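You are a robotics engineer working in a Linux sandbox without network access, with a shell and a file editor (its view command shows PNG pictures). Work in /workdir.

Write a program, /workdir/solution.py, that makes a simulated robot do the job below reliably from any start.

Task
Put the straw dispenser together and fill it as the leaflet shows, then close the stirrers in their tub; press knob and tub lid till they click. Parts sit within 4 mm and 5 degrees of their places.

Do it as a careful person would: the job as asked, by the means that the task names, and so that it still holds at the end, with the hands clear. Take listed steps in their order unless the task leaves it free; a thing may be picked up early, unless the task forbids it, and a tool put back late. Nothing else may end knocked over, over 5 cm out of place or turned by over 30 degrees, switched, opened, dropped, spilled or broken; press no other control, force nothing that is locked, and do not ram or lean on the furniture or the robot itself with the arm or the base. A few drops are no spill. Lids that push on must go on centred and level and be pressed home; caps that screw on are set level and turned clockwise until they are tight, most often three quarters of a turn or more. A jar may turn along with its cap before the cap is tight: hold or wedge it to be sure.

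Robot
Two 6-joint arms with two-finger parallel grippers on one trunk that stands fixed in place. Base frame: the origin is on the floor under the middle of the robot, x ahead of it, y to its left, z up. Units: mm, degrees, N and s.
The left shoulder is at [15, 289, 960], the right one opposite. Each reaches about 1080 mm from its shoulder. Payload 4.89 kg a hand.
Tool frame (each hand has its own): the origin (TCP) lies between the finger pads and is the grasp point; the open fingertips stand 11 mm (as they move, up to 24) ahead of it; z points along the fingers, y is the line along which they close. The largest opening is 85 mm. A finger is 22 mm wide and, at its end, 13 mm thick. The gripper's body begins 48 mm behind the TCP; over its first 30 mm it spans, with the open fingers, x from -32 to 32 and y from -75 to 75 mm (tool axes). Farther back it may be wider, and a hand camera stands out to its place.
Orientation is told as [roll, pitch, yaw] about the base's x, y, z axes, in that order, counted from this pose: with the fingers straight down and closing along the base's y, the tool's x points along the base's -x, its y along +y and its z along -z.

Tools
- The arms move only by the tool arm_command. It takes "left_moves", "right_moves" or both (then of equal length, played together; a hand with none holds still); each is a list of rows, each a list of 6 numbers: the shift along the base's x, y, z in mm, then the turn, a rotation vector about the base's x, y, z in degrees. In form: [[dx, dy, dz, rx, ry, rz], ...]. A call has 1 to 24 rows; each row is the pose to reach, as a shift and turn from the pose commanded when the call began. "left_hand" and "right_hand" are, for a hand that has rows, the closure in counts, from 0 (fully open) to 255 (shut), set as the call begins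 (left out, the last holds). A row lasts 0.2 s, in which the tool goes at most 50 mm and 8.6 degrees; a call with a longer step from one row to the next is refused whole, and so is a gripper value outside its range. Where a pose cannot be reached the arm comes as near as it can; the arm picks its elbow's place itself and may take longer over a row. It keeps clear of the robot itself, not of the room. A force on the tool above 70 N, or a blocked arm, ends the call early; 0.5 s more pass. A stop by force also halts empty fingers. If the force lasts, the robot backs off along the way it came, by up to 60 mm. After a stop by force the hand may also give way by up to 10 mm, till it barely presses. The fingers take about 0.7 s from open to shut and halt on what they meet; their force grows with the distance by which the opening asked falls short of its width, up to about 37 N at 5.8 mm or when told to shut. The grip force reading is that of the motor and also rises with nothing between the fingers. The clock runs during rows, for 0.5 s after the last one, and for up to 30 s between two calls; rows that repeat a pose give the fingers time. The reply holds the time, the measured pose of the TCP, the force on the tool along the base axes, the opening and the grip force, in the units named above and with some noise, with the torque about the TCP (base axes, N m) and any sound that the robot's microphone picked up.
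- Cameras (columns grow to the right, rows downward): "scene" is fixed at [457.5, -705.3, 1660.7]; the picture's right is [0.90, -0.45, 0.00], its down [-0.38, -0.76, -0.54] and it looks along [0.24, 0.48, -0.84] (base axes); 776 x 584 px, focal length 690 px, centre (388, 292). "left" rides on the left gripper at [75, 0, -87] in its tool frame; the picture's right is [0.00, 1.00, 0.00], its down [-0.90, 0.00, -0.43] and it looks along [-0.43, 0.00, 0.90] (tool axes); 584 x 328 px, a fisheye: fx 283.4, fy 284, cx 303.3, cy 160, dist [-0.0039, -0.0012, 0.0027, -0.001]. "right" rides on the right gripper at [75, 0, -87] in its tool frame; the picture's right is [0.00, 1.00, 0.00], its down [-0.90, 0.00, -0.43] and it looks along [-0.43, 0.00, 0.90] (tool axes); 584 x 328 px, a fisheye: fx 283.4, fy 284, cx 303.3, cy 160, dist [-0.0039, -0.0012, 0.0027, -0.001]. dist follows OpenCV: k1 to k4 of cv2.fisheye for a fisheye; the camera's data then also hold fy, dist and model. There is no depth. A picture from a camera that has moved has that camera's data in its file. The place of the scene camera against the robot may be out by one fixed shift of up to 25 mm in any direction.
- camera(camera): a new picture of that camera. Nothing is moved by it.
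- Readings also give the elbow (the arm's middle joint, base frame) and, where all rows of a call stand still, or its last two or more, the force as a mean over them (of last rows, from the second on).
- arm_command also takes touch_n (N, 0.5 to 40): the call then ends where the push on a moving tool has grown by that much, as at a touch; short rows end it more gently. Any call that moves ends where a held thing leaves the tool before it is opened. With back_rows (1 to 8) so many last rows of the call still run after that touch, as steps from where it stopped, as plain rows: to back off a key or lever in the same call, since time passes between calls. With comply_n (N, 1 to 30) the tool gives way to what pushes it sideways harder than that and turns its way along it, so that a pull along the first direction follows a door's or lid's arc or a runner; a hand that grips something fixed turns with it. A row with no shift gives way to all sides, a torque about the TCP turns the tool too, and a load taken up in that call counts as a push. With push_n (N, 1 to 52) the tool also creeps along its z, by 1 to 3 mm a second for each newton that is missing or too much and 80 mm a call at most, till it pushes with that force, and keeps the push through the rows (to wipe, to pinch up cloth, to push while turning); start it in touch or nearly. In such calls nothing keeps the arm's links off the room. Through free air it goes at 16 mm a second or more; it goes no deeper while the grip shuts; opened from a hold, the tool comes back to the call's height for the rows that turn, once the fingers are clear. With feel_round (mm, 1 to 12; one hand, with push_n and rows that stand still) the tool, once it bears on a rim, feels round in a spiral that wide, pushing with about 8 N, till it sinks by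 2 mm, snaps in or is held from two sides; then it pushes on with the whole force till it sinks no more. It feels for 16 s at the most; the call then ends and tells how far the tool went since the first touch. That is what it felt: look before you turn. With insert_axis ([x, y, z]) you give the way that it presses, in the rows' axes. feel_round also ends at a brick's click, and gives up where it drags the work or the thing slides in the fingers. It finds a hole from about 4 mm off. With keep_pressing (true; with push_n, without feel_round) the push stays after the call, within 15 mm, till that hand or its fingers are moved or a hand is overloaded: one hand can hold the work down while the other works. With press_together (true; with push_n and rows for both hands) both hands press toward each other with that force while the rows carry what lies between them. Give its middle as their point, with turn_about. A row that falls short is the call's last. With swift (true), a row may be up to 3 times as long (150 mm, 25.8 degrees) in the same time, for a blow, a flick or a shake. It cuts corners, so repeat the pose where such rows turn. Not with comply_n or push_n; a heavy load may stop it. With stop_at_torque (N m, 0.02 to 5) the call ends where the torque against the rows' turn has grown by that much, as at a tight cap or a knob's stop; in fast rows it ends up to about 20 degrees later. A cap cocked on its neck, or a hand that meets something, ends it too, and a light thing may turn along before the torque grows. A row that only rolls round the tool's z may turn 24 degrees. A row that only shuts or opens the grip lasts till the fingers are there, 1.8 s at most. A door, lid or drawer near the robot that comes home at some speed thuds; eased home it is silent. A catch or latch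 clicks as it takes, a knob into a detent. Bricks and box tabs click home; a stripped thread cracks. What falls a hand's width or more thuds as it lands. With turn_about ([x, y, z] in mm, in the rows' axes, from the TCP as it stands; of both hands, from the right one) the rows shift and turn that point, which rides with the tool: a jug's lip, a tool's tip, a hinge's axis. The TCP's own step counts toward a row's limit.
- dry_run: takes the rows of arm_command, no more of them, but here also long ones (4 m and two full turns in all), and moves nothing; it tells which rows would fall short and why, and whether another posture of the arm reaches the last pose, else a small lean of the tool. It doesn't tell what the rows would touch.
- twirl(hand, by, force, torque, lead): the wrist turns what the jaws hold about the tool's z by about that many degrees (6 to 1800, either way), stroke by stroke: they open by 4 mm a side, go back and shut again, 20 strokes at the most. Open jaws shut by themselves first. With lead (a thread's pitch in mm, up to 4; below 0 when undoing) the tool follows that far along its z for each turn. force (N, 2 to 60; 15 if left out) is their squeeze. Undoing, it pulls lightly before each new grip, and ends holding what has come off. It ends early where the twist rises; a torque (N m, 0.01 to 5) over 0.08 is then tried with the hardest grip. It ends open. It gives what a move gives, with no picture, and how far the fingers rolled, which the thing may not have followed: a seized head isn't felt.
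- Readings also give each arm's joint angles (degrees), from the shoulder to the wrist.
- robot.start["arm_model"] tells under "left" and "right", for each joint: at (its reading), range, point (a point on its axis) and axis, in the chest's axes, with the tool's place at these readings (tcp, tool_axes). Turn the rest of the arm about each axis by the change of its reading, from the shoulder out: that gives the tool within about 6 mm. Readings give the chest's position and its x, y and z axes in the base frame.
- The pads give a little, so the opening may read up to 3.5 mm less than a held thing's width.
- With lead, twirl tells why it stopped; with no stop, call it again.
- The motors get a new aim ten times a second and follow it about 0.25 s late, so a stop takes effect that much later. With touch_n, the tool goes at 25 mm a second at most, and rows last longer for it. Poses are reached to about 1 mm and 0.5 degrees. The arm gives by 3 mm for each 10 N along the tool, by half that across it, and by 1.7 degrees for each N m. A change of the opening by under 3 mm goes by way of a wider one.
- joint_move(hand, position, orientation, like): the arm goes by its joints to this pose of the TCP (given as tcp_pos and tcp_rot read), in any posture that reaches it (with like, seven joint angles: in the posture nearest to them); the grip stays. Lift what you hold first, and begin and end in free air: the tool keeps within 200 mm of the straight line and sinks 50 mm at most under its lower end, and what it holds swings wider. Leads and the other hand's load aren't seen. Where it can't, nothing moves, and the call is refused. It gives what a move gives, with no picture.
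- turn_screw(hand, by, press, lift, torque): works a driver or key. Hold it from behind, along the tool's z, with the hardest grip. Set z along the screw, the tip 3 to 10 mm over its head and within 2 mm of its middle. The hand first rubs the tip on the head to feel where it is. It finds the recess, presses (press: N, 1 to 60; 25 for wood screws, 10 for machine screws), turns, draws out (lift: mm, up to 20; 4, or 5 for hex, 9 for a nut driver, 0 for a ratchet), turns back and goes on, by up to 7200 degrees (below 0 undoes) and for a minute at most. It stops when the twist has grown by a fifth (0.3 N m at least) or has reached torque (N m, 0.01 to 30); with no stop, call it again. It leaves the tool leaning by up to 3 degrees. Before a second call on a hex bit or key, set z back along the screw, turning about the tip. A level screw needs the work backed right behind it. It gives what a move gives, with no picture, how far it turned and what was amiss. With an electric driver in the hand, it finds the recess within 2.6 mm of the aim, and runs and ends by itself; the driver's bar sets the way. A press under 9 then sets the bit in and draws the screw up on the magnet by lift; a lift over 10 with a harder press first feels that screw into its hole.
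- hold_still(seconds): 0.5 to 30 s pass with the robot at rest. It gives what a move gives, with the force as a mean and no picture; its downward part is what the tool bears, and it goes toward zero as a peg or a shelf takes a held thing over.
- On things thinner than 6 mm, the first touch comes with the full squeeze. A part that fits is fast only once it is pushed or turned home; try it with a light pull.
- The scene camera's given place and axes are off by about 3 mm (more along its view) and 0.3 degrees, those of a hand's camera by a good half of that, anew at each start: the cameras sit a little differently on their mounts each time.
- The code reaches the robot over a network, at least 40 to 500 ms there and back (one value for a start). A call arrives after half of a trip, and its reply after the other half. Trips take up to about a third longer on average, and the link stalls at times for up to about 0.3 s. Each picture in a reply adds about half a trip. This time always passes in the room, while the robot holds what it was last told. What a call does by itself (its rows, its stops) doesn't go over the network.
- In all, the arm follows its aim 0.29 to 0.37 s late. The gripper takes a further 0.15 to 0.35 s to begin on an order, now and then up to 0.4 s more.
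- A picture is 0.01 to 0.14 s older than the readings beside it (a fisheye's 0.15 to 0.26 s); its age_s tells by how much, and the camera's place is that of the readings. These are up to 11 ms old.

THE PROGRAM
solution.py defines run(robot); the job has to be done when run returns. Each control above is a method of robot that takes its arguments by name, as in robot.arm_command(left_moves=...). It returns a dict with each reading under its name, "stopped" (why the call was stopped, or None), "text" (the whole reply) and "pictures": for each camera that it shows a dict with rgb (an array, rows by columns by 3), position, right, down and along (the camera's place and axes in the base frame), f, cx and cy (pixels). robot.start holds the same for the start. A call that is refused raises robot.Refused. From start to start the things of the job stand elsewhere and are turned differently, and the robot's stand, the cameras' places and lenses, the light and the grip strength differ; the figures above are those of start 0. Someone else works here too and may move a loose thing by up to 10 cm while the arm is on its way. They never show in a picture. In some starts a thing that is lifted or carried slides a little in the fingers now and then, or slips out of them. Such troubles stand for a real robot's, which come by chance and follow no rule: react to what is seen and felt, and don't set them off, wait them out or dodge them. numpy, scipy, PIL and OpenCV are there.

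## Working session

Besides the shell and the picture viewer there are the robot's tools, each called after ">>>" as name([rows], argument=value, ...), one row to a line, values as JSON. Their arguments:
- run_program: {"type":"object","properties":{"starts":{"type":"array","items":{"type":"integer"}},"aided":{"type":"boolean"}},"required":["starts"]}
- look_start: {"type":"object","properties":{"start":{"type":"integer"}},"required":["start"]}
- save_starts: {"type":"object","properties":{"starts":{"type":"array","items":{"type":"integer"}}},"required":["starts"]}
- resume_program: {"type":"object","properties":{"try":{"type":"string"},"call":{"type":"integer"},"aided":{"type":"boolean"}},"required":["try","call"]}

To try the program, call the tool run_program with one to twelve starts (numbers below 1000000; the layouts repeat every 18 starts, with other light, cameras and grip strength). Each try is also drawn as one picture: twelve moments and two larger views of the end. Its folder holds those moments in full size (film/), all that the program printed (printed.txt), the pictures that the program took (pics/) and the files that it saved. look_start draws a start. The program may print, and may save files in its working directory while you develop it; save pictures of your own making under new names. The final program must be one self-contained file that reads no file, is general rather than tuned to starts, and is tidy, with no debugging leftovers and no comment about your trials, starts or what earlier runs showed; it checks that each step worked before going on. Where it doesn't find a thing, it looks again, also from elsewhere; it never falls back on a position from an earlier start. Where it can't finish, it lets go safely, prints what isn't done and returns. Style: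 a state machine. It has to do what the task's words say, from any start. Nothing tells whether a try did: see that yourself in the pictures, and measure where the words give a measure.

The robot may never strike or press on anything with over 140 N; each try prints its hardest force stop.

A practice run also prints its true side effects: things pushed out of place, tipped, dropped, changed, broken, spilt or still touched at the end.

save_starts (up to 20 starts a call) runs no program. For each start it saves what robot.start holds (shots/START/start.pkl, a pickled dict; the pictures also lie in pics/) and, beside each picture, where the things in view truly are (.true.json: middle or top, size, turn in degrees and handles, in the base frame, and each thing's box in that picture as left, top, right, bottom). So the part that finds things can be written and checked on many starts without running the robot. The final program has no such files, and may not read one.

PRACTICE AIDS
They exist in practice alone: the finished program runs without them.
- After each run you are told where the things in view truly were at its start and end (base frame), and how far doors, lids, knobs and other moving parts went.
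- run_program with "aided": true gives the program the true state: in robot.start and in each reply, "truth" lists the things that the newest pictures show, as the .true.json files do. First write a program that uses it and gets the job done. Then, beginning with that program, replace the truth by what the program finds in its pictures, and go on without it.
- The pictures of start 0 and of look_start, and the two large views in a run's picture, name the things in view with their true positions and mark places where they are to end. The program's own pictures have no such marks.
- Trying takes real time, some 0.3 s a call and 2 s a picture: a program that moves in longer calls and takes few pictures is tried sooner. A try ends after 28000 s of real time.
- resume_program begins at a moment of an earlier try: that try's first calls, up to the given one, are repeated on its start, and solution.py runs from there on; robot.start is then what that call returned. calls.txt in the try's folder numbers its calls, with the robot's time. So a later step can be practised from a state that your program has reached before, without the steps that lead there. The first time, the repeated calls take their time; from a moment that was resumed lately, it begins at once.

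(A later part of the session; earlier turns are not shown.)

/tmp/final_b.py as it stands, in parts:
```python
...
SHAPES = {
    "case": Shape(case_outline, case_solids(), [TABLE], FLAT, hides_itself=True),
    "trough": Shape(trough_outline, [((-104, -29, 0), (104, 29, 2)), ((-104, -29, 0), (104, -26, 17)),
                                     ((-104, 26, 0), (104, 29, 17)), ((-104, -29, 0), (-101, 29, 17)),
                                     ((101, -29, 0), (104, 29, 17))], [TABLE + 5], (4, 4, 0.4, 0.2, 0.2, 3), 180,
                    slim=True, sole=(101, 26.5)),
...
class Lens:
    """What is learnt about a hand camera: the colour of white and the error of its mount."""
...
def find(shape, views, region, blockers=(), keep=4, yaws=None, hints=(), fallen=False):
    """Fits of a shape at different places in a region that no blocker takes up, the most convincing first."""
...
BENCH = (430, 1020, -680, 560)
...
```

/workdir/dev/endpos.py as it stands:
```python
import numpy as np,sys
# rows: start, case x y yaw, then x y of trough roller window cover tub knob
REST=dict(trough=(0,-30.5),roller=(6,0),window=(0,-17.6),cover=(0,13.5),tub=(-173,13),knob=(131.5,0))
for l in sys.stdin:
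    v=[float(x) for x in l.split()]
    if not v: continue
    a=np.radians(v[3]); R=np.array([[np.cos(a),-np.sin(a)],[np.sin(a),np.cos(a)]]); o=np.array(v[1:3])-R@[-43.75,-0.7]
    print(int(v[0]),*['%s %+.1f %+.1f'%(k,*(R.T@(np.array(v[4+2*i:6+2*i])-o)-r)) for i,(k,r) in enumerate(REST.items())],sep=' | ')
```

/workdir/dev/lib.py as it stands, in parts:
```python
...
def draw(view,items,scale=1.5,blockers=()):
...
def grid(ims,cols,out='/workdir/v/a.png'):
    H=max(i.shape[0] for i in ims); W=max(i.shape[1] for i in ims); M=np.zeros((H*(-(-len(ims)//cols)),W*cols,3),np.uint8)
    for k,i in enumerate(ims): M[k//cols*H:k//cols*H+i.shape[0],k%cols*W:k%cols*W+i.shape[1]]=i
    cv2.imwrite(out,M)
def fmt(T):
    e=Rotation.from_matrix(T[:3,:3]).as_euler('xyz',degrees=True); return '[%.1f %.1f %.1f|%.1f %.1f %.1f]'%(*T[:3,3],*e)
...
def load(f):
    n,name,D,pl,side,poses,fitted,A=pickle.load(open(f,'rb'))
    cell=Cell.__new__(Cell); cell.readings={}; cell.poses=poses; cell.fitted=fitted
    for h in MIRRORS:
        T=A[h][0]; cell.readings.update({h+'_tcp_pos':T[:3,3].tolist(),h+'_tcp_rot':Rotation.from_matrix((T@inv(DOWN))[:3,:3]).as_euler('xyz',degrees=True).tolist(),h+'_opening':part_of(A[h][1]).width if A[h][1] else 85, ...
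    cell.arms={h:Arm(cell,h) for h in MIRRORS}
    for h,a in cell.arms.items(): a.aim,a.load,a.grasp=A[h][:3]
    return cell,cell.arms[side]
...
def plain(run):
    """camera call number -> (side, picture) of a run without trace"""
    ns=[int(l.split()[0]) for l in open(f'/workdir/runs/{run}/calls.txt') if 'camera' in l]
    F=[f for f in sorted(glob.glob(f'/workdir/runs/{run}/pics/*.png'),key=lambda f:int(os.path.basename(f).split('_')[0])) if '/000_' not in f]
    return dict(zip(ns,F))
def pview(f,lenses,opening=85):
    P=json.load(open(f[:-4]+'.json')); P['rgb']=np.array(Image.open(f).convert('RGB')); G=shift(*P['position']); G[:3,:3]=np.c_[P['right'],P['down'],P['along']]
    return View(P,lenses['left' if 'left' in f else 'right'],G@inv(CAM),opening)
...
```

>>> run_program(starts=[2010,2011,2012,2013,2014,2015,2016,2017,2018,2019,2020,2021], aided=false)

```text
start 2010: the program ran to its end; ended at 879 s after 369 calls; force stops 0; side effects: none; picture: runs/044_start2010/film.png
truly, at the start (base frame, mm): dispenser case middle [762.0, -21.0, 802.0], turned -98.0 degrees; jumbo straw middle [723.0, -355.0, 767.0], turned 179.0 degrees; jumbo straw middle [692.0, -355.0, 767.0], turned 179.0 degrees; jumbo straw middle [661.0, -355.0, 767.0], turned 179.0 degrees; jumbo straw middle [630.0, -354.0, 767.0], turned 179.0 degrees; straw trough middle [912.0, -310.0, 754.0], turned 175.0 degrees; grooved roller middle [766.0, -356.0, 766.0], turned -1.0 degrees; dispenser window middle [740.0, 305.0, 790.0], turned -90.0 degrees; dispenser cover middle [830.0, 305.0, 771.0], turned -90.0 degrees; slim stirrer tub middle [692.0, 408.0, 807.0], turned 77.0 degrees; stirrer bundle middle [630.0, 305.0, 805.0], turned -90.0 degrees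; roller knob middle [584.0, -354.0, 765.0], turned 0.0 degrees; slim tub lid middle [604.0, 238.0, 754.0], turned -13.0 degrees; tub parts board middle [725.0, 305.0, 755.0], turned -90.0 degrees; straw parts board middle [715.0, -355.0, 753.0], turned -91.0 degrees; dispenser leaflet middle [1004.0, -7.0, 873.0], turned -89.0 degrees
truly, at the end (base frame, mm): dispenser case middle [763.0, -21.0, 802.0], turned -98.0 degrees; jumbo straw middle [747.0, -62.0, 802.0], turned -8.0 degrees; straw trough middle [727.0, -59.0, 756.0], turned 82.0 degrees; grooved roller middle [757.0, -69.0, 784.0], turned 172.0 degrees; dispenser window middle [740.0, -62.0, 822.0], turned -98.0 degrees; dispenser cover middle [772.0, -65.0, 877.0], turned -98.0 degrees; slim stirrer tub middle [793.0, 107.0, 807.0], turned 40.0 degrees; stirrer bundle middle [793.0, 110.0, 809.0], turned -102.0 degrees; roller knob middle [740.0, -194.0, 785.0], turned -8.0 degrees; slim tub lid middle [793.0, 107.0, 865.0], turned -20.0 degrees; straw parts board middle [715.0, -355.0, 753.0], turned -91.0 degrees; tub parts board middle [725.0, 305.0, 755.0], turned -90.0 degrees; scrap tray middle [785.0, 560.0, 755.0], turned -90.0 degrees
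trough, pick: the fingers met something on the way down
The dispenser is put together and filled, and the stirrer tub is closed.

start 2011: the program ran to its end; ended at 780 s after 328 calls; force stops 0; side effects: none; picture: runs/044_start2011/film.png
truly, at the start (base frame, mm): dispenser case middle [594.0, -75.0, 802.0], turned -54.0 degrees; jumbo straw middle [634.0, -395.0, 767.0], turned -180.0 degrees; jumbo straw middle [603.0, -395.0, 767.0], turned -180.0 degrees; jumbo straw middle [572.0, -395.0, 767.0], turned -180.0 degrees; jumbo straw middle [541.0, -395.0, 767.0], turned -180.0 degrees; straw trough middle [747.0, -395.0, 756.0], turned -90.0 degrees; grooved roller middle [676.0, -395.0, 766.0], turned 0.0 degrees; dispenser window middle [640.0, 255.0, 790.0], turned -90.0 degrees; dispenser cover middle [734.0, 239.0, 771.0], turned 81.0 degrees; slim stirrer tub middle [551.0, 358.0, 807.0], turned 158.0 degrees; stirrer bundle middle [530.0, 255.0, 805.0], turned -90.0 degrees; roller knob middle [494.0, -395.0, 765.0], turned 0.0 degrees; slim tub lid middle [530.0, 167.0, 754.0], turned -90.0 degrees; straw parts board middle [625.0, -395.0, 753.0], turned -90.0 degrees; tub parts board middle [625.0, 255.0, 755.0], turned -90.0 degrees
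truly, at the end (base frame, mm): dispenser case middle [593.0, -74.0, 802.0], turned -54.0 degrees; jumbo straw middle [637.0, -97.0, 805.0], turned -144.0 degrees; jumbo straw middle [629.0, -100.0, 800.0], turned 36.0 degrees; jumbo straw middle [611.0, -115.0, 801.0], turned -144.0 degrees; jumbo straw middle [622.0, -107.0, 794.0], turned -143.0 degrees; straw trough middle [595.0, -127.0, 756.0], turned 126.0 degrees; grooved roller middle [623.0, -113.0, 784.0], turned -144.0 degrees; dispenser window middle [606.0, -120.0, 822.0], turned -54.0 degrees; dispenser cover middle [631.0, -101.0, 877.0], turned 126.0 degrees; slim stirrer tub middle [527.0, 39.0, 807.0], turned 133.0 degrees; stirrer bundle middle [528.0, 38.0, 809.0], turned -111.0 degrees; roller knob middle [698.0, -215.0, 785.0], turned 37.0 degrees; slim tub lid middle [527.0, 39.0, 865.0], turned -115.0 degrees; straw parts board middle [625.0, -395.0, 753.0], turned -90.0 degrees; scrap tray middle [685.0, 510.0, 755.0], turned -90.0 degrees; fresh cartridge middle [690.0, 718.0, 825.0], turned -90.0 degrees
window, thread: it caught on the way in
The dispenser is put together and filled, and the stirrer tub is closed.

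start 2012: the program ran to its end; ended at 877 s after 337 calls; force stops 0; side effects: none; picture: runs/044_start2012/film.png
truly, at the start (base frame, mm): dispenser case middle [717.0, 7.0, 802.0], turned 156.0 degrees; jumbo straw middle [725.0, -323.0, 767.0], turned -179.0 degrees; jumbo straw middle [694.0, -323.0, 767.0], turned -179.0 degrees; jumbo straw middle [663.0, -324.0, 767.0], turned -179.0 degrees; jumbo straw middle [632.0, -325.0, 767.0], turned -179.0 degrees; straw trough middle [839.0, -260.0, 756.0], turned -94.0 degrees; grooved roller middle [767.0, -322.0, 766.0], turned 1.0 degrees; dispenser window middle [740.0, 305.0, 790.0], turned -90.0 degrees; dispenser cover middle [893.0, 377.0, 771.0], turned 180.0 degrees; slim stirrer tub middle [666.0, 406.0, 807.0], turned -117.0 degrees; stirrer bundle middle [630.0, 305.0, 805.0], turned -90.0 degrees; roller knob middle [585.0, -326.0, 765.0], turned 1.0 degrees; slim tub lid middle [559.0, 250.0, 753.0], turned 46.0 degrees; straw parts board middle [716.0, -323.0, 753.0], turned -89.0 degrees; tub parts board middle [725.0, 305.0, 755.0], turned -90.0 degrees
truly, at the end (base frame, mm): dispenser case middle [691.0, -11.0, 802.0], turned -129.0 degrees; straw trough middle [640.0, -26.0, 756.0], turned 51.0 degrees; grooved roller middle [660.0, -49.0, 784.0], turned 141.0 degrees; dispenser cover middle [675.0, -55.0, 877.0], turned -128.0 degrees; slim stirrer tub middle [783.0, 82.0, 807.0], turned -148.0 degrees; stirrer bundle middle [783.0, 82.0, 809.0], turned -98.0 degrees; roller knob middle [581.0, -148.0, 785.0], turned -39.0 degrees; slim tub lid middle [783.0, 82.0, 865.0], turned -25.0 degrees; straw parts board middle [717.0, -323.0, 753.0], turned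 -89.0 degrees; tub parts board middle [725.0, 305.0, 755.0], turned -90.0 degrees; scrap tray middle [785.0, 560.0, 755.0], turned -90.0 degrees
The dispenser is put together and filled, and the stirrer tub is closed.

start 2013: the program ran to its end; ended at 1179 s after 494 calls; force stops 0; side effects: none; picture: runs/044_start2013/film.png
truly, at the start (base frame, mm): dispenser case middle [691.0, -69.0, 802.0], turned -84.0 degrees; jumbo straw middle [634.0, -395.0, 767.0], turned -180.0 degrees; jumbo straw middle [603.0, -395.0, 767.0], turned -180.0 degrees; jumbo straw middle [572.0, -395.0, 767.0], turned -180.0 degrees; jumbo straw middle [541.0, -395.0, 767.0], turned -180.0 degrees; straw trough middle [844.0, -396.0, 754.0], turned 18.0 degrees; grooved roller middle [676.0, -395.0, 766.0], turned 0.0 degrees; dispenser window middle [640.0, 255.0, 790.0], turned -90.0 degrees; dispenser cover middle [730.0, 255.0, 771.0], turned -90.0 degrees; slim stirrer tub middle [508.0, 357.0, 807.0], turned -32.0 degrees; stirrer bundle middle [530.0, 255.0, 805.0], turned -90.0 degrees; roller knob middle [494.0, -395.0, 765.0], turned 0.0 degrees; slim tub lid middle [450.0, 163.0, 751.0], turned -89.0 degrees; tub parts board middle [625.0, 255.0, 755.0], turned -90.0 degrees; straw parts board middle [625.0, -395.0, 753.0], turned -90.0 degrees; scrap tray middle [685.0, 510.0, 755.0], turned -90.0 degrees
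truly, at the end (base frame, mm): dispenser case middle [691.0, -69.0, 802.0], turned -84.0 degrees; jumbo straw middle [686.0, -113.0, 802.0], turned -174.0 degrees; jumbo straw middle [699.0, -112.0, 795.0], turned 7.0 degrees; jumbo straw middle [718.0, -109.0, 805.0], turned -173.0 degrees; jumbo straw middle [709.0, -111.0, 800.0], turned 7.0 degrees; straw trough middle [666.0, -116.0, 756.0], turned 96.0 degrees; grooved roller middle [697.0, -117.0, 784.0], turned -173.0 degrees; dispenser window middle [680.0, -114.0, 822.0], turned -84.0 degrees; dispenser cover middle [712.0, -111.0, 877.0], turned -84.0 degrees; slim stirrer tub middle [690.0, 62.0, 807.0], turned -55.0 degrees; stirrer bundle middle [690.0, 62.0, 809.0], turned -107.0 degrees; roller knob middle [712.0, -243.0, 785.0], turned 7.0 degrees; slim tub lid middle [690.0, 62.0, 865.0], turned -110.0 degrees; straw parts board middle [626.0, -395.0, 753.0], turned -90.0 degrees; scrap tray middle [685.0, 510.0, 755.0], turned -90.0 degrees; fresh cartridge middle [690.0, 718.0, 825.0], turned -90.0 degrees
trough, carry: the right arm was stopped: stopped in row 9 (right hand): the held thing left the tool; the commanded pose is now the measured one
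cover, pick: the left arm was stopped: stopped in row 7 (left hand): the held thing left the tool; the commanded pose is now the measured one
cover, survey: 'board 1'
cover, survey: 'board 1'
cover, survey: 'board 1'
The dispenser is put together and filled, and the stirrer tub is closed.

start 2014: the program ran to its end; ended at 795 s after 346 calls; force stops 0; side effects: none; picture: runs/044_start2014/film.png
truly, at the start (base frame, mm): dispenser case middle [768.0, -48.0, 802.0], turned -178.0 degrees; jumbo straw middle [784.0, -345.0, 767.0], turned -180.0 degrees; jumbo straw middle [753.0, -345.0, 767.0], turned -180.0 degrees; jumbo straw middle [722.0, -345.0, 767.0], turned -180.0 degrees; jumbo straw middle [691.0, -345.0, 767.0], turned -180.0 degrees; straw trough middle [967.0, -301.0, 755.0], turned -15.0 degrees; grooved roller middle [826.0, -345.0, 766.0], turned 0.0 degrees; dispenser window middle [774.0, 287.0, 790.0], turned -90.0 degrees; dispenser cover middle [935.0, 335.0, 770.0], turned 48.0 degrees; slim stirrer tub middle [658.0, 414.0, 807.0], turned -80.0 degrees; stirrer bundle middle [664.0, 286.0, 805.0], turned -90.0 degrees; roller knob middle [644.0, -345.0, 765.0], turned 0.0 degrees; slim tub lid middle [707.0, 198.0, 754.0], turned 130.0 degrees; tub parts board middle [759.0, 287.0, 755.0], turned -90.0 degrees
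truly, at the end (base frame, mm): dispenser case middle [647.0, -30.0, 802.0], turned -90.0 degrees; jumbo straw middle [637.0, -73.0, 802.0], turned 180.0 degrees; jumbo straw middle [669.0, -75.0, 805.0], turned 180.0 degrees; jumbo straw middle [660.0, -73.0, 800.0], turned 0.0 degrees; jumbo straw middle [650.0, -72.0, 795.0], turned 0.0 degrees; straw trough middle [617.0, -74.0, 756.0], turned -90.0 degrees; grooved roller middle [648.0, -80.0, 784.0], turned 180.0 degrees; dispenser window middle [631.0, -73.0, 822.0], turned -90.0 degrees; dispenser cover middle [663.0, -73.0, 877.0], turned 90.0 degrees; slim stirrer tub middle [662.0, 100.0, 807.0], turned -111.0 degrees; stirrer bundle middle [660.0, 99.0, 809.0], turned -115.0 degrees; roller knob middle [647.0, -206.0, 785.0], turned 0.0 degrees; slim tub lid middle [662.0, 100.0, 865.0], turned 129.0 degrees
The dispenser is put together and filled, and the stirrer tub is closed.

start 2015: the program ran to its end; ended at 766 s after 338 calls; force stops 0; side effects: none; picture: runs/044_start2015/film.png
truly, at the start (base frame, mm): dispenser case middle [775.0, -48.0, 802.0], turned 178.0 degrees; jumbo straw middle [787.0, -378.0, 767.0], turned 176.0 degrees; jumbo straw middle [756.0, -376.0, 767.0], turned 176.0 degrees; jumbo straw middle [725.0, -373.0, 767.0], turned 176.0 degrees; jumbo straw middle [694.0, -371.0, 767.0], turned 176.0 degrees; straw trough middle [966.0, -391.0, 755.0], turned 23.0 degrees; grooved roller middle [829.0, -382.0, 766.0], turned -4.0 degrees; dispenser window middle [790.0, 255.0, 790.0], turned -90.0 degrees; dispenser cover middle [946.0, 288.0, 769.0], turned 86.0 degrees; slim stirrer tub middle [708.0, 369.0, 807.0], turned -14.0 degrees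; stirrer bundle middle [680.0, 255.0, 805.0], turned -90.0 degrees; roller knob middle [648.0, -367.0, 765.0], turned -4.0 degrees; slim tub lid middle [628.0, 166.0, 754.0], turned 1.0 degrees; straw parts board middle [778.0, -378.0, 753.0], turned -94.0 degrees; tub parts board middle [775.0, 255.0, 755.0], turned -90.0 degrees
truly, at the end (base frame, mm): dispenser case middle [777.0, -60.0, 802.0], turned -94.0 degrees; jumbo straw middle [764.0, -102.0, 801.0], turned -5.0 degrees; jumbo straw middle [788.0, -104.0, 800.0], turned -4.0 degrees; jumbo straw middle [778.0, -103.0, 794.0], turned 176.0 degrees; straw trough middle [744.0, -100.0, 756.0], turned 86.0 degrees; grooved roller middle [774.0, -109.0, 784.0], turned 176.0 degrees; dispenser window middle [757.0, -103.0, 822.0], turned -94.0 degrees; dispenser cover middle [788.0, -104.0, 877.0], turned 86.0 degrees; slim stirrer tub middle [801.0, 69.0, 807.0], turned -48.0 degrees; stirrer bundle middle [804.0, 66.0, 809.0], turned -94.0 degrees; roller knob middle [765.0, -235.0, 785.0], turned -4.0 degrees; slim tub lid middle [801.0, 69.0, 865.0], turned -3.0 degrees; straw parts board middle [779.0, -378.0, 753.0], turned -94.0 degrees
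The dispenser is put together and filled, and the stirrer tub is closed.

start 2016: the program ran to its end; ended at 815 s after 346 calls; force stops 0; side effects: none; picture: runs/044_start2016/film.png
truly, at the start (base frame, mm): dispenser case middle [757.0, -228.0, 802.0], turned 3.0 degrees; jumbo straw middle [775.0, -484.0, 767.0], turned -176.0 degrees; jumbo straw middle [744.0, -486.0, 767.0], turned -176.0 degrees; jumbo straw middle [713.0, -488.0, 767.0], turned -176.0 degrees; jumbo straw middle [682.0, -491.0, 767.0], turned -176.0 degrees; straw trough middle [963.0, -456.0, 754.0], turned 172.0 degrees; grooved roller middle [817.0, -480.0, 766.0], turned 4.0 degrees; dispenser window middle [778.0, 131.0, 790.0], turned -89.0 degrees; dispenser cover middle [928.0, 129.0, 771.0], turned -172.0 degrees; slim stirrer tub middle [665.0, 190.0, 807.0], turned 92.0 degrees; stirrer bundle middle [668.0, 128.0, 805.0], turned -89.0 degrees; roller knob middle [636.0, -494.0, 765.0], turned 4.0 degrees; slim tub lid middle [631.0, 13.0, 754.0], turned -67.0 degrees; straw parts board middle [766.0, -484.0, 753.0], turned -86.0 degrees; tub parts board middle [763.0, 130.0, 755.0], turned -89.0 degrees
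truly, at the end (base frame, mm): dispenser case middle [763.0, -176.0, 802.0], turned -36.0 degrees; jumbo straw middle [791.0, -209.0, 801.0], turned -126.0 degrees; jumbo straw middle [799.0, -198.0, 795.0], turned 54.0 degrees; jumbo straw middle [810.0, -183.0, 805.0], turned -126.0 degrees; jumbo straw middle [805.0, -190.0, 800.0], turned 54.0 degrees; straw trough middle [780.0, -226.0, 756.0], turned 144.0 degrees; grooved roller middle [803.0, -204.0, 784.0], turned -126.0 degrees; dispenser window middle [788.0, -215.0, 822.0], turned -36.0 degrees; dispenser cover middle [808.0, -190.0, 877.0], turned 144.0 degrees; slim stirrer tub middle [665.0, -89.0, 807.0], turned 54.0 degrees; stirrer bundle middle [668.0, -85.0, 809.0], turned -92.0 degrees; roller knob middle [906.0, -279.0, 785.0], turned 54.0 degrees; slim tub lid middle [665.0, -89.0, 865.0], turned -73.0 degrees; straw parts board middle [767.0, -484.0, 753.0], turned -86.0 degrees; fresh cartridge middle [840.0, 618.0, 825.0], turned -90.0 degrees
The dispenser is put together and filled, and the stirrer tub is closed.

start 2017: the program ran to its end; ended at 775 s after 334 calls; force stops 0; side effects: none; picture: runs/044_start2017/film.png
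truly, at the start (base frame, mm): dispenser case middle [808.0, -19.0, 802.0], turned 40.0 degrees; jumbo straw middle [823.0, -350.0, 767.0], turned 178.0 degrees; jumbo straw middle [792.0, -349.0, 767.0], turned 178.0 degrees; jumbo straw middle [761.0, -348.0, 767.0], turned 178.0 degrees; jumbo straw middle [730.0, -347.0, 767.0], turned 178.0 degrees; straw trough middle [987.0, -363.0, 755.0], turned 75.0 degrees; grooved roller middle [865.0, -351.0, 766.0], turned -2.0 degrees; dispenser window middle [839.0, 319.0, 790.0], turned -83.0 degrees; dispenser cover middle [928.0, 330.0, 771.0], turned -83.0 degrees; slim stirrer tub middle [740.0, 412.0, 807.0], turned 20.0 degrees; stirrer bundle middle [729.0, 307.0, 805.0], turned -83.0 degrees; roller knob middle [683.0, -346.0, 765.0], turned -2.0 degrees; slim tub lid middle [702.0, 190.0, 754.0], turned -178.0 degrees; straw parts board middle [814.0, -350.0, 753.0], turned -92.0 degrees
truly, at the end (base frame, mm): dispenser case middle [758.0, -13.0, 802.0], turned -91.0 degrees; jumbo straw middle [747.0, -56.0, 802.0], turned 179.0 degrees; jumbo straw middle [760.0, -55.0, 795.0], turned -1.0 degrees; jumbo straw middle [779.0, -57.0, 805.0], turned 179.0 degrees; jumbo straw middle [771.0, -56.0, 800.0], turned 177.0 degrees; straw trough middle [727.0, -55.0, 756.0], turned 89.0 degrees; grooved roller middle [758.0, -62.0, 784.0], turned 179.0 degrees; dispenser window middle [741.0, -55.0, 822.0], turned -91.0 degrees; dispenser cover middle [773.0, -56.0, 877.0], turned -91.0 degrees; slim stirrer tub middle [774.0, 117.0, 807.0], turned -11.0 degrees; stirrer bundle middle [774.0, 115.0, 809.0], turned -88.0 degrees; roller knob middle [755.0, -188.0, 785.0], turned -1.0 degrees; slim tub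 lid middle [774.0, 117.0, 865.0], turned -179.0 degrees
The dispenser is put together and filled, and the stirrer tub is closed.

start 2018: the program ran to its end; ended at 791 s after 343 calls; force stops 0; side effects: none; picture: runs/044_start2018/film.png
truly, at the start (base frame, mm): dispenser case middle [808.0, -69.0, 802.0], turned 150.0 degrees; jumbo straw middle [842.0, -390.0, 767.0], turned 180.0 degrees; jumbo straw middle [811.0, -390.0, 767.0], turned 180.0 degrees; jumbo straw middle [780.0, -390.0, 767.0], turned 180.0 degrees; jumbo straw middle [749.0, -390.0, 767.0], turned 180.0 degrees; straw trough middle [1033.0, -375.0, 754.0], turned -171.0 degrees; grooved roller middle [884.0, -391.0, 766.0], turned 0.0 degrees; dispenser window middle [844.0, 262.0, 790.0], turned -87.0 degrees; dispenser cover middle [934.0, 266.0, 771.0], turned -87.0 degrees; slim stirrer tub middle [787.0, 242.0, 807.0], turned 0.0 degrees; stirrer bundle middle [734.0, 257.0, 805.0], turned -87.0 degrees; roller knob middle [702.0, -390.0, 765.0], turned 0.0 degrees; slim tub lid middle [661.0, 219.0, 752.0], turned -164.0 degrees; tub parts board middle [829.0, 262.0, 755.0], turned -87.0 degrees; straw parts board middle [833.0, -390.0, 753.0], turned -90.0 degrees
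truly, at the end (base frame, mm): dispenser case middle [712.0, -65.0, 802.0], turned -90.0 degrees; jumbo straw middle [702.0, -110.0, 802.0], turned 180.0 degrees; jumbo straw middle [710.0, -109.0, 795.0], turned 0.0 degrees; jumbo straw middle [725.0, -109.0, 800.0], turned 2.0 degrees; straw trough middle [681.0, -107.0, 756.0], turned -90.0 degrees; grooved roller middle [712.0, -114.0, 784.0], turned 0.0 degrees; dispenser window middle [695.0, -109.0, 822.0], turned -90.0 degrees; dispenser cover middle [727.0, -109.0, 877.0], turned -90.0 degrees; slim stirrer tub middle [725.0, 66.0, 807.0], turned 0.0 degrees; stirrer bundle middle [725.0, 62.0, 809.0], turned -116.0 degrees; roller knob middle [712.0, -241.0, 785.0], turned 0.0 degrees; slim tub lid middle [725.0, 66.0, 865.0], turned -131.0 degrees
The dispenser is put together and filled, and the stirrer tub is closed.

start 2019: the program ran to its end; ended at 814 s after 353 calls; force stops 0; side effects: none; picture: runs/044_start2019/film.png
truly, at the start (base frame, mm): dispenser case middle [770.0, -112.0, 802.0], turned 158.0 degrees; jumbo straw middle [784.0, -395.0, 767.0], turned -180.0 degrees; jumbo straw middle [753.0, -395.0, 767.0], turned -180.0 degrees; jumbo straw middle [722.0, -395.0, 767.0], turned -180.0 degrees; jumbo straw middle [691.0, -395.0, 767.0], turned -180.0 degrees; straw trough middle [897.0, -395.0, 756.0], turned -90.0 degrees; grooved roller middle [826.0, -395.0, 766.0], turned 0.0 degrees; dispenser window middle [796.0, 242.0, 790.0], turned -88.0 degrees; dispenser cover middle [982.0, 257.0, 769.0], turned -21.0 degrees; slim stirrer tub middle [713.0, 328.0, 807.0], turned -54.0 degrees; stirrer bundle middle [686.0, 239.0, 805.0], turned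 -88.0 degrees; roller knob middle [644.0, -395.0, 765.0], turned 0.0 degrees; slim tub lid middle [629.0, 309.0, 754.0], turned -163.0 degrees; tub parts board middle [781.0, 242.0, 755.0], turned -88.0 degrees; straw parts board middle [775.0, -395.0, 753.0], turned -90.0 degrees
truly, at the end (base frame, mm): dispenser case middle [748.0, -76.0, 802.0], turned -80.0 degrees; jumbo straw middle [746.0, -119.0, 802.0], turned -170.0 degrees; jumbo straw middle [759.0, -117.0, 795.0], turned -170.0 degrees; jumbo straw middle [777.0, -115.0, 805.0], turned -170.0 degrees; jumbo straw middle [769.0, -115.0, 800.0], turned 10.0 degrees; straw trough middle [726.0, -124.0, 756.0], turned -80.0 degrees; grooved roller middle [757.0, -124.0, 784.0], turned -170.0 degrees; dispenser window middle [740.0, -122.0, 822.0], turned -80.0 degrees; dispenser cover middle [772.0, -115.0, 877.0], turned -80.0 degrees; slim stirrer tub middle [740.0, 56.0, 807.0], turned -74.0 degrees; stirrer bundle middle [742.0, 55.0, 809.0], turned -107.0 degrees; roller knob middle [778.0, -248.0, 785.0], turned 10.0 degrees; slim tub lid middle [740.0, 56.0, 865.0], turned 178.0 degrees; straw parts board middle [776.0, -395.0, 753.0], turned -90.0 degrees
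window, thread: it caught on the way in
The dispenser is put together and filled, and the stirrer tub is closed.

start 2020: the program ran to its end; ended at 1077 s after 446 calls; force stops 0; side effects: none; picture: runs/044_start2020/film.png
truly, at the start (base frame, mm): dispenser case middle [620.0, -68.0, 802.0], turned -173.0 degrees; jumbo straw middle [638.0, -456.0, 767.0], turned 179.0 degrees; jumbo straw middle [607.0, -456.0, 767.0], turned 179.0 degrees; jumbo straw middle [576.0, -455.0, 767.0], turned 179.0 degrees; jumbo straw middle [545.0, -454.0, 767.0], turned 179.0 degrees; straw trough middle [825.0, -519.0, 754.0], turned -160.0 degrees; grooved roller middle [681.0, -457.0, 766.0], turned -1.0 degrees; dispenser window middle [640.0, 205.0, 790.0], turned -90.0 degrees; dispenser cover middle [787.0, 230.0, 771.0], turned 128.0 degrees; slim stirrer tub middle [470.0, 311.0, 807.0], turned -160.0 degrees; stirrer bundle middle [530.0, 205.0, 805.0], turned -90.0 degrees; roller knob middle [499.0, -453.0, 765.0], turned -1.0 degrees; slim tub lid middle [462.0, 137.0, 753.0], turned 111.0 degrees; straw parts board middle [630.0, -456.0, 753.0], turned -91.0 degrees; tub parts board middle [625.0, 205.0, 755.0], turned -90.0 degrees
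truly, at the end (base frame, mm): dispenser case middle [620.0, -68.0, 802.0], turned -173.0 degrees; straw trough middle [572.0, -44.0, 756.0], turned 7.0 degrees; dispenser cover middle [579.0, -89.0, 877.0], turned -173.0 degrees; slim stirrer tub middle [751.0, -65.0, 807.0], turned 177.0 degrees; stirrer bundle middle [751.0, -66.0, 809.0], turned -108.0 degrees; roller knob middle [447.0, -92.0, 785.0], turned -83.0 degrees; slim tub lid middle [751.0, -65.0, 865.0], turned 119.0 degrees; straw parts board middle [629.0, -456.0, 753.0], turned -91.0 degrees; fresh cartridge middle [690.0, 668.0, 825.0], turned -90.0 degrees; scrap tray middle [685.0, 460.0, 755.0], turned -90.0 degrees; filter hood middle [690.0, 705.0, 839.0], turned -90.0 degrees; fresh cartridge middle [690.0, 742.0, 825.0], turned -90.0 degrees; water filter middle [685.0, 684.0, 828.0], turned -90.0 degrees; tub parts board middle [625.0, 205.0, 755.0], turned -90.0 degrees
trough, choose: the case has moved
trough, carry: the right arm was stopped: stopped in row 11 (right hand): the held thing left the tool; the commanded pose is now the measured one
cover, pick: the left arm was stopped: stopped in row 7 (left hand): the held thing left the tool; the commanded pose is now the measured one
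The dispenser is put together and filled, and the stirrer tub is closed.

start 2021: the program ran to its end; ended at 771 s after 337 calls; force stops 0; side effects: none; picture: runs/044_start2021/film.png
truly, at the start (base frame, mm): dispenser case middle [715.0, -124.0, 802.0], turned -164.0 degrees; jumbo straw middle [717.0, -437.0, 767.0], turned 177.0 degrees; jumbo straw middle [686.0, -435.0, 767.0], turned 177.0 degrees; jumbo straw middle [655.0, -434.0, 767.0], turned 177.0 degrees; jumbo straw middle [624.0, -432.0, 767.0], turned 177.0 degrees; straw trough middle [927.0, -408.0, 754.0], turned 170.0 degrees; grooved roller middle [759.0, -440.0, 766.0], turned -3.0 degrees; dispenser window middle [741.0, 200.0, 790.0], turned -89.0 degrees; dispenser cover middle [905.0, 235.0, 768.0], turned -90.0 degrees; slim stirrer tub middle [605.0, 322.0, 807.0], turned -53.0 degrees; stirrer bundle middle [631.0, 198.0, 805.0], turned -89.0 degrees; roller knob middle [577.0, -429.0, 765.0], turned -3.0 degrees; slim tub lid middle [557.0, 56.0, 750.0], turned -57.0 degrees; straw parts board middle [708.0, -437.0, 753.0], turned -93.0 degrees; tub parts board middle [726.0, 200.0, 755.0], turned -89.0 degrees
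truly, at the end (base frame, mm): dispenser case middle [715.0, -124.0, 802.0], turned -164.0 degrees; jumbo straw middle [671.0, -126.0, 802.0], turned 106.0 degrees; jumbo straw middle [680.0, -157.0, 805.0], turned 106.0 degrees; jumbo straw middle [677.0, -149.0, 800.0], turned -74.0 degrees; jumbo straw middle [674.0, -139.0, 795.0], turned -74.0 degrees; straw trough middle [666.0, -107.0, 756.0], turned -164.0 degrees; grooved roller middle [669.0, -138.0, 784.0], turned 106.0 degrees; dispenser window middle [669.0, -120.0, 822.0], turned -164.0 degrees; dispenser cover middle [677.0, -150.0, 877.0], turned -164.0 degrees; slim stirrer tub middle [844.0, -100.0, 807.0], turned -66.0 degrees; stirrer bundle middle [844.0, -100.0, 809.0], turned -98.0 degrees; roller knob middle [547.0, -174.0, 785.0], turned -74.0 degrees; slim tub lid middle [844.0, -100.0, 865.0], turned -70.0 degrees; straw parts board middle [708.0, -437.0, 753.0], turned -93.0 degrees; fresh cartridge middle [790.0, 668.0, 825.0], turned -90.0 degrees; scrap tray middle [785.0, 460.0, 755.0], turned -90.0 degrees
knob, insert: it caught 11.2 mm short of its seat
The dispenser is put together and filled, and the stirrer tub is closed.
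```

```bash
cd /workdir; python dev/endpos.py <<'E'
2010 763 -21 -98 727 -59 757 -69 740 -62 772 -65 793 107 740 -194
2011 593 -74 -54 595 -127 623 -113 606 -120 631 -101 527 39 698 -215
2012 691 -11 -129 640 -26 660 -49 nan nan 675 -55 783 82 581 -148
2013 691 -69 -84 666 -116 697 -117 680 -114 712 -111 690 62 712 -243
2014 647 -30 -90 617 -74 648 -80 631 -73 663 -73 662 100 647 -206
2015 777 -60 -94 744 -100 774 -109 757 -103 788 -104 801 69 765 -235
2016 763 -176 -36 780 -226 803 -204 788 -215 808 -190 665 -89 906 -279
2017 758 -13 -91 727 -55 758 -62 741 -55 773 -56 774 117 755 -188
2018 712 -65 -90 681 -107 712 -114 695 -109 727 -109 725 66 712 -241
2019 748 -76 -80 726 -124 757 -124 740 -122 772 -115 740 56 778 -248
2020 620 -68 -173 572 -44 nan nan nan nan 579 -89 751 -65 447 -92
2021 715 -124 -164 666 -107 669 -138 669 -120 677 -150 844 -100 547 -174
E
ls runs/044_start2013 runs/044_start2013/film; cat runs/044_start2020/printed.txt | head -20
```

```text
2010 | trough -1.1 -0.6 | roller -1.4 +0.0 | window +0.1 -0.2 | cover -1.4 +0.8 | tub -1.7 -1.8 | knob -0.7 +0.6
2011 | trough +0.3 +0.3 | roller -0.6 +0.6 | window +1.1 +0.4 | cover +0.4 +0.7 | tub -1.0 -0.7 | knob +0.5 +1.4
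2012 | trough +0.0 -0.4 | roller -0.7 -0.9 | window +nan +nan | cover +0.5 +1.1 | tub -0.9 -0.7 | knob +0.4 +0.0
2013 | trough +0.4 +0.0 | roller -1.4 +0.2 | window -0.1 +1.3 | cover +0.2 +2.3 | tub -1.1 -1.0 | knob -0.0 +2.0
2014 | trough +0.2 -0.2 | roller +0.2 +0.3 | window -0.8 +0.9 | cover -0.7 +1.8 | tub -0.8 +1.3 | knob +0.8 -0.7
2015 | trough -1.5 -0.3 | roller -0.7 -0.3 | window +0.5 -0.1 | cover -0.6 -0.2 | tub -1.1 +1.2 | knob +0.2 -0.5
2016 | trough -0.6 -0.7 | roller -0.9 +0.2 | window -0.6 +0.0 | cover +0.9 +0.9 | tub -1.2 -0.9 | knob +1.0 +0.0
2017 | trough -1.2 -0.5 | roller -0.8 +0.2 | window -1.5 +0.6 | cover -1.0 +1.5 | tub -1.0 +0.0 | knob -0.2 -0.6
2018 | trough -1.8 -1.2 | roller -0.8 -0.7 | window +0.2 -0.1 | cover +0.3 +0.8 | tub -1.8 -0.7 | knob +0.8 -0.7
2019 | trough -0.3 -0.2 | roller -0.9 -0.2 | window +0.2 +1.0 | cover -1.2 +2.7 | tub -2.1 +1.3 | knob -0.7 -1.0
2020 | trough +1.0 +0.1 | roller +nan +nan | window +nan +nan | cover -0.5 +1.6 | tub -1.1 -0.7 | knob -0.6 +2.0
2021 | trough -1.3 -0.0 | roller -1.7 +0.1 | window -0.6 +0.4 | cover -0.1 +0.3 | tub -1.4 -1.2 | knob +0.0 +1.1
runs/044_start2013:
calls.txt
film
film.png
pics
printed.txt
solution.py

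runs/044_start2013/film:
00_0s.png
01_25s.png
02_95s.png
03_133s.png
04_172s.png
05_284s.png
06_352s.png
07_489s.png
08_609s.png
09_757s.png
10_1080s.png
11_1179s.png
trough, choose: the case has moved
trough, carry: the right arm was stopped: stopped in row 11 (right hand): the held thing left the tool; the commanded pose is now the measured one
cover, pick: the left arm was stopped: stopped in row 7 (left hand): the held thing left the tool; the commanded pose is now the measured one
The dispenser is put together and filled, and the stirrer tub is closed.
```

View /workdir/runs/044_start2013/film.png

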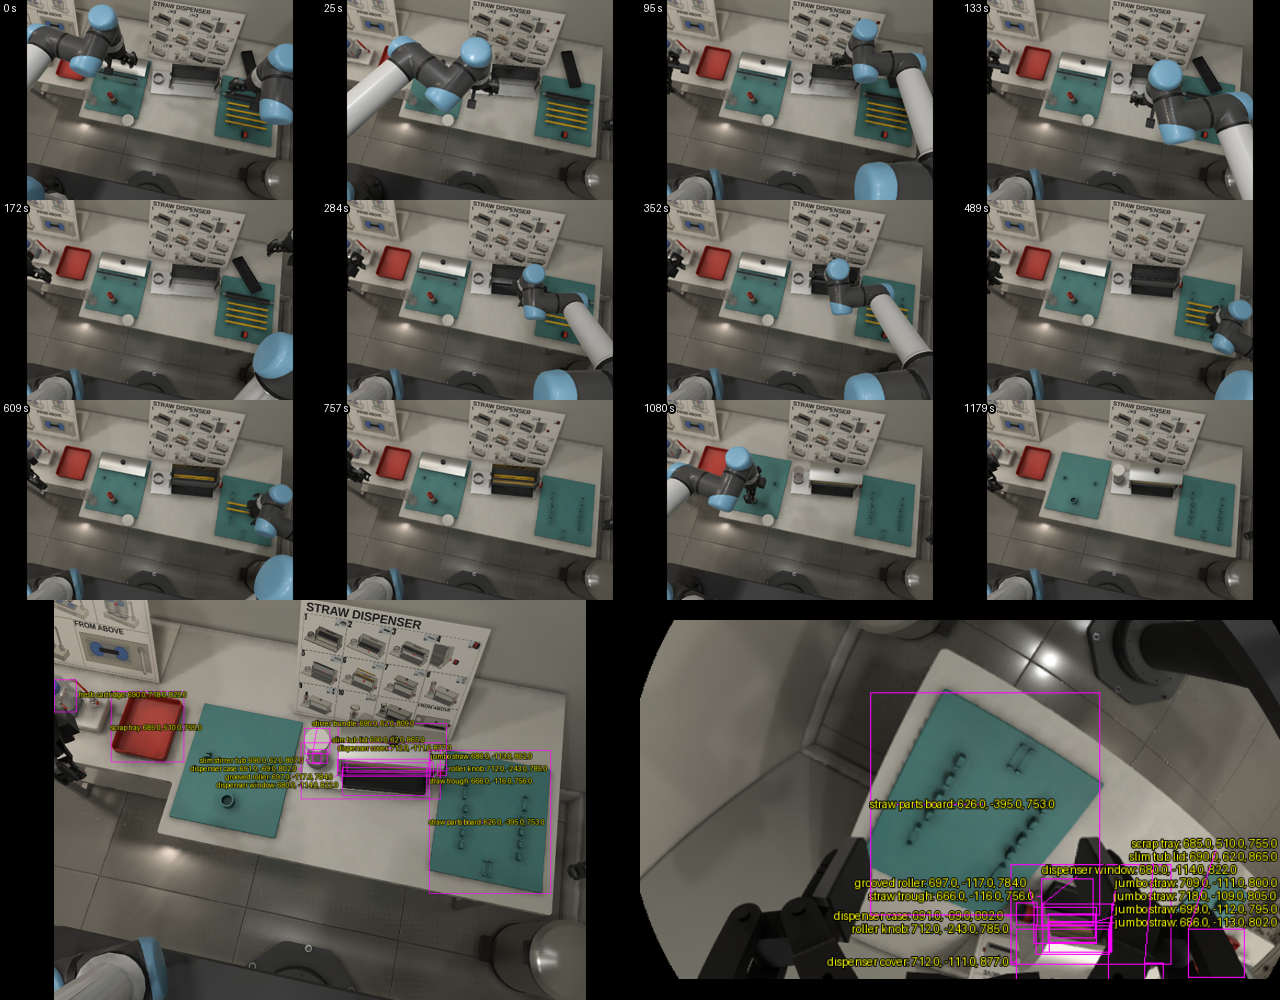

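```bash
cd /workdir; export OMP_NUM_THREADS=1; cat > /tmp/r2.py <<'E'
exec(open('/workdir/dev/lib.py').read())
run='044_start2013'; P=plain(run); L={'left':Lens(),'right':Lens()}
info=[]
for n,f in P.items():
    J=json.load(open(f[:-4]+'.json')); info.append((n,f,J['position'][2]))
# groups of 10 high pictures = surveys
k=0; groups=[]
while k<len(info)-9:
    if all(i[2]>1120 for i in info[k:k+10]) and 'right' in info[k][1] and 'left' in info[k+9][1] and 'right' in info[k+4][1] and 'left' in info[k+5][1]: groups.append(k); k+=10
    else: k+=1
print([info[g][0] for g in groups])
hints=[]
for g in groups:
    V=[pview(i[1],L) for i in info[g:g+(10 if g==0 else 13)]]
    F=find(SHAPES['board 1'],V,BENCH,[],5,None,hints,True)
    print(info[g][0],[(fmt(f.pose),round(float(f.share),2)) for f in F[:3]])
    hints=hints or [f.pose for f in F[:2]]
E
python /tmp/r2.py
```

```text
[3, 48, 290, 318, 346, 374]
3 [('[623.3 -395.6 740.0|0.0 0.0 -0.0]', 0.81), ('[624.4 257.0 740.0|0.0 -0.0 -0.1]', 0.47)]
48 [('[623.6 -395.4 740.0|0.0 0.0 0.0]', 0.81), ('[624.0 256.9 740.0|0.0 -0.0 -0.0]', 0.46)]
290 [('[624.3 -395.5 740.0|-0.0 -0.0 180.0]', 0.86), ('[623.9 257.0 740.0|0.0 -0.0 0.0]', 0.47)]
318 [('[624.4 -395.4 740.0|0.0 0.0 -0.0]', 0.88), ('[624.0 257.1 740.0|0.0 -0.0 -0.0]', 0.46)]
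346 [('[624.3 -395.3 740.0|0.0 0.0 0.0]', 0.88), ('[623.8 257.0 740.0|0.0 -0.0 -0.0]', 0.46)]
374 [('[624.4 -395.5 740.0|0.0 0.0 0.0]', 0.88), ('[624.0 257.0 740.0|0.0 -0.0 0.0]', 0.48)]
```

```bash
cd /workdir; export OMP_NUM_THREADS=1; for d in runs/03[7-9]_* runs/04[0-3]_*; do [ -f $d/trace.txt ] && echo "$(grep -m1 'find board' $d/trace.txt | sed -E 's/\[[^]]*\]/ /g; s/find board 2//') ${d#runs/}"; done | sort -k2 -n | awk '{printf "%s %s %s; ", $1,$2,$3} END{print ""}' | cut -c1-1500; cat >> /tmp/r2.py <<'E'
    if g==0:
        grid([draw(v,[(SHAPES['board 1'],F[1].pose)],1.3) for v in (V[5],V[6],V[8],V[9])],2); break
E
python /tmp/r2.py
```

```text
0.77 0.42 037_start105; 0.85 0.46 039_start155; 0.74 0.50 037_start109; 0.85 0.51 038_start121; 0.89 0.51 038_start119; 0.77 0.52 040_start179; 0.77 0.53 042_start1006; 0.81 0.53 038_start115; 0.84 0.53 037_start103; 0.81 0.54 039_start151; 0.56 0.55 037_start102; 0.84 0.55 039_start145; 0.87 0.55 040_start163; 0.78 0.56 037_start107; 0.76 0.57 040_start174; 0.81 0.57 037_start110; 0.83 0.57 037_start100; 0.84 0.57 038_start133; 0.88 0.57 043_start191; 0.77 0.59 040_start177; 0.89 0.59 038_start137; 0.81 0.60 037_start101; 0.85 0.60 040_start175; 0.67 0.61 042_start1001; 0.88 0.61 043_start182; 0.65 0.62 039_start152; 0.84 0.62 039_start146; 0.78 0.63 039_start148; 0.70 0.64 039_start144; 0.70 0.64 039_start149; 0.81 0.64 038_start113; 0.89 0.64 038_start112; 0.78 0.65 039_start161; 0.79 0.65 037_start111; 0.89 0.65 040_start166; 0.63 0.66 039_start160; 0.69 0.67 039_start158; 0.85 0.67 040_start172; 0.82 0.68 043_start185; 0.83 0.68 040_start162; 0.74 0.70 038_start117; 0.82 0.72 038_start124; 0.77 0.73 038_start114; 0.86 0.73 038_start116; 0.76 0.74 037_start106; 0.81 0.74 040_start168; 0.76 0.75 042_start1011; 0.81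 0.75 037_start104; 0.85 0.76 038_start126; 0.83 0.77 039_start147; 0.83 0.77 040_start171; 0.84 0.77 037_start108; 0.83 0.78 040_start165; 0.79 0.80 040_start178; 0.83 0.80 043_start196; 
[3, 48, 290, 318, 346, 374]
3 [('[623.3 -395.6 740.0|0.0 0.0 -0.0]', 0.81), ('[624.4 257.0 740.0|0.0 -0.0 -0.1]', 0.47)]
```

View /workdir/v/a.png

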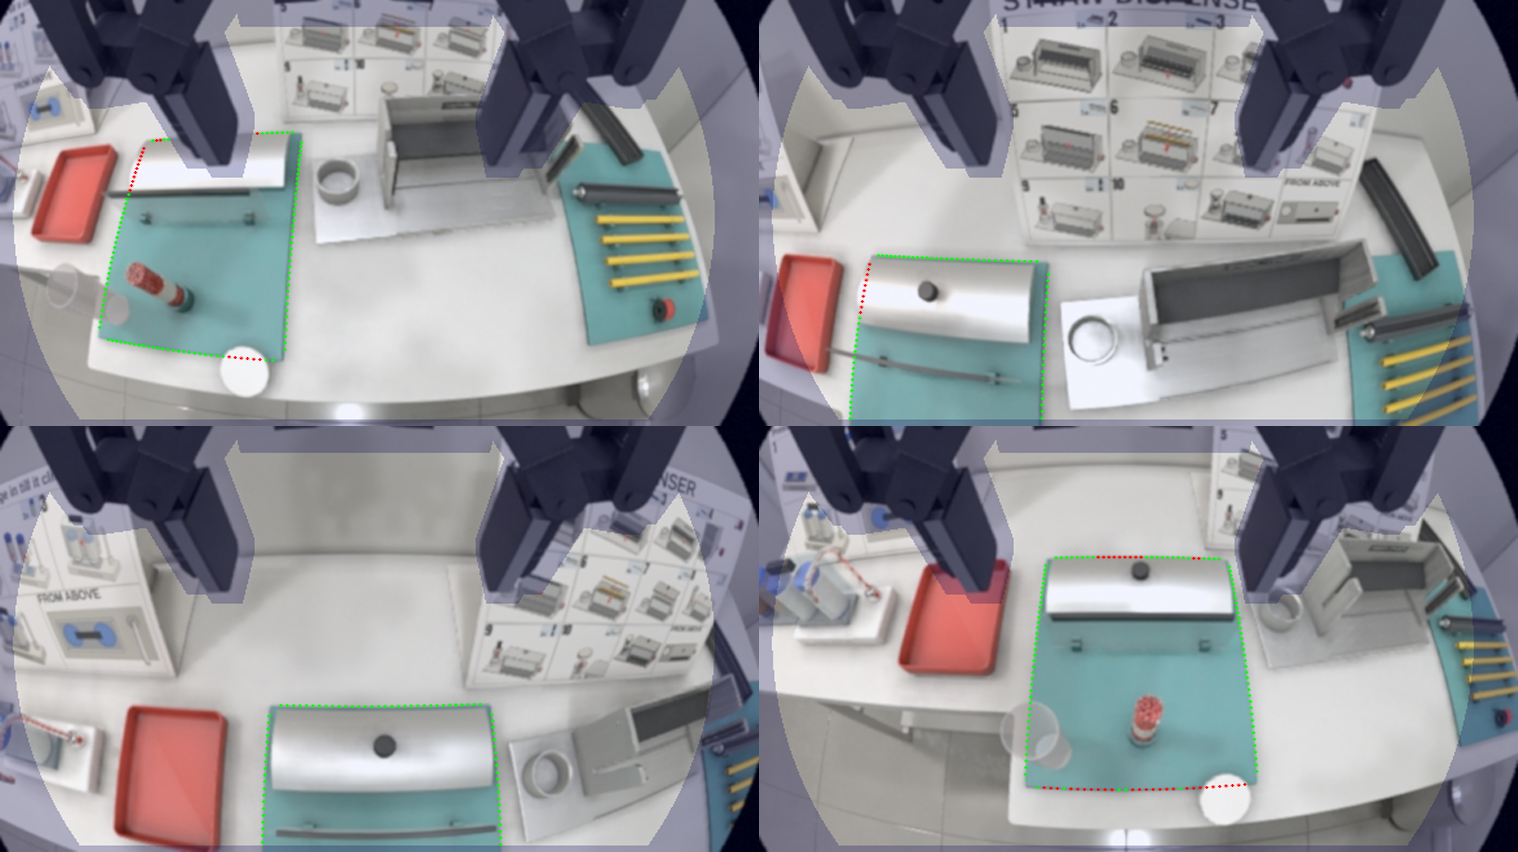

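```bash
cd /workdir; cat > /tmp/sv.py <<'E'
import glob,re,collections,numpy as np
R=collections.defaultdict(list)
for f in sorted(glob.glob('/workdir/runs/03[7-9]_*/trace.txt')+glob.glob('/workdir/runs/04[0-3]_*/trace.txt')):
    st=None; ns=0; seen={}
    for l in open(f):
        if l.startswith('=='):
            for k,v in seen.items(): R[k].append((v,f.split('/')[3],ns))
            seen={}; st=l.split()[1]; ns+=st=='survey'
        elif st=='survey' and l.startswith('    find'):
            k=l.split()[1]; s=[float(x) for x in re.findall(r'\]([\d.]+)',l)]; c={'board':2,'straw':4}.get(k,1)
            if len(s)>=c and (k not in seen or s[c-1]>seen[k][0]): seen[k]=(s[c-1],s[c] if len(s)>c else 0)
for k,v in R.items():
    a=np.array([x[0] for x in v]); o=np.argsort(a[:,0])[:4]
    print(k,len(v),'share',np.percentile(a[:,0],[0,5,50]).round(2),'runner-up',np.percentile(a[:,1],[50,95,100]).round(2),'min margin',(a[:,0]-a[:,1]).min().round(2),[(v[i][1][4:],v[i][2],v[i][0]) for i in o])
E
python /tmp/sv.py
```

```text
board 95 share [0.42 0.52 0.65] runner-up [0. 0. 0.] min margin 0.42 [('start105', 1, (0.42, 0)), ('start155', 1, (0.46, 0)), ('start109', 1, (0.5, 0)), ('start121', 1, (0.51, 0))]
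case 95 share [0.68 0.74 0.83] runner-up [0.27 0.4  0.49] min margin 0.26 [('start100', 1, (0.68, 0.25)), ('start111', 1, (0.73, 0.36)), ('start179', 1, (0.73, 0.29)), ('start114', 1, (0.74, 0.2))]
leaflet 95 share [0.76 0.8  0.9 ] runner-up [0.56 0.72 0.86] min margin 0.03 [('start160', 1, (0.76, 0.54)), ('start151', 1, (0.78, 0.45)), ('start133', 1, (0.79, 0.5)), ('start111', 1, (0.79, 0.66))]
straw 89 share [0.55 0.76 0.97] runner-up [0. 0. 0.] min margin 0.55 [('start160', 1, (0.55, 0)), ('start102', 1, (0.7, 0)), ('start101', 1, (0.75, 0)), ('start152', 1, (0.76, 0))]
roller 73 share [0.12 0.45 0.82] runner-up [0.52 0.62 0.64] min margin -0.05 [('start147', 7, (0.12, 0.17)), ('start147', 4, (0.2, 0.17)), ('start147', 6, (0.27, 0.17)), ('start147', 5, (0.34, 0.2))]
knob 81 share [0.64 0.67 0.78] runner-up [0.39 0.49 0.54] min margin 0.21 [('start102', 1, (0.64, 0.39)), ('start148', 1, (0.66, 0.42)), ('start149', 1, (0.67, 0.44)), ('start117', 1, (0.67, 0))]
trough 64 share [0.71 0.84 0.94] runner-up [0.19 0.6  0.67] min margin 0.07 [('start149', 1, (0.71, 0.64)), ('start1001', 1, (0.8, 0.37)), ('start102', 1, (0.84, 0.29)), ('start1006', 1, (0.84, 0.15))]
cover 89 share [0.67 0.75 0.9 ] runner-up [0.41 0.58 0.66] min margin 0.18 [('start146', 1, (0.67, 0)), ('start106', 1, (0.74, 0.49)), ('start1006', 1, (0.74, 0.36)), ('start105', 1, (0.75, 0.41))]
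tub 90 share [0.84 0.86 0.93] runner-up [0.44 0.54 0.58] min margin 0.31 [('start100', 1, (0.84, 0.46)), ('start103', 1, (0.85, 0.44)), ('start105', 1, (0.85, 0.54)), ('start111', 1, (0.86, 0.45))]
bundle 91 share [0.54 0.72 0.9 ] runner-up [0.26 0.35 0.4 ] min margin 0.3 [('start151', 1, (0.54, 0.24)), ('start155', 1, (0.55, 0.24)), ('start105', 1, (0.62, 0.21)), ('start137', 1, (0.7, 0.18))]
lid 91 share [0.7  0.81 0.99] runner-up [0.51 0.59 0.65] min margin 0.2 [('start155', 1, (0.7, 0.5)), ('start151', 1, (0.72, 0.5)), ('start1006', 1, (0.74, 0.45)), ('start105', 1, (0.76, 0.46))]
window 84 share [0.7  0.75 0.93] runner-up [0.24 0.57 0.69] min margin 0.24 [('start146', 1, (0.7, 0.21)), ('start105', 1, (0.71, 0.21)), ('start1001', 1, (0.71, 0.24)), ('start103', 1, (0.74, 0.13))]
```

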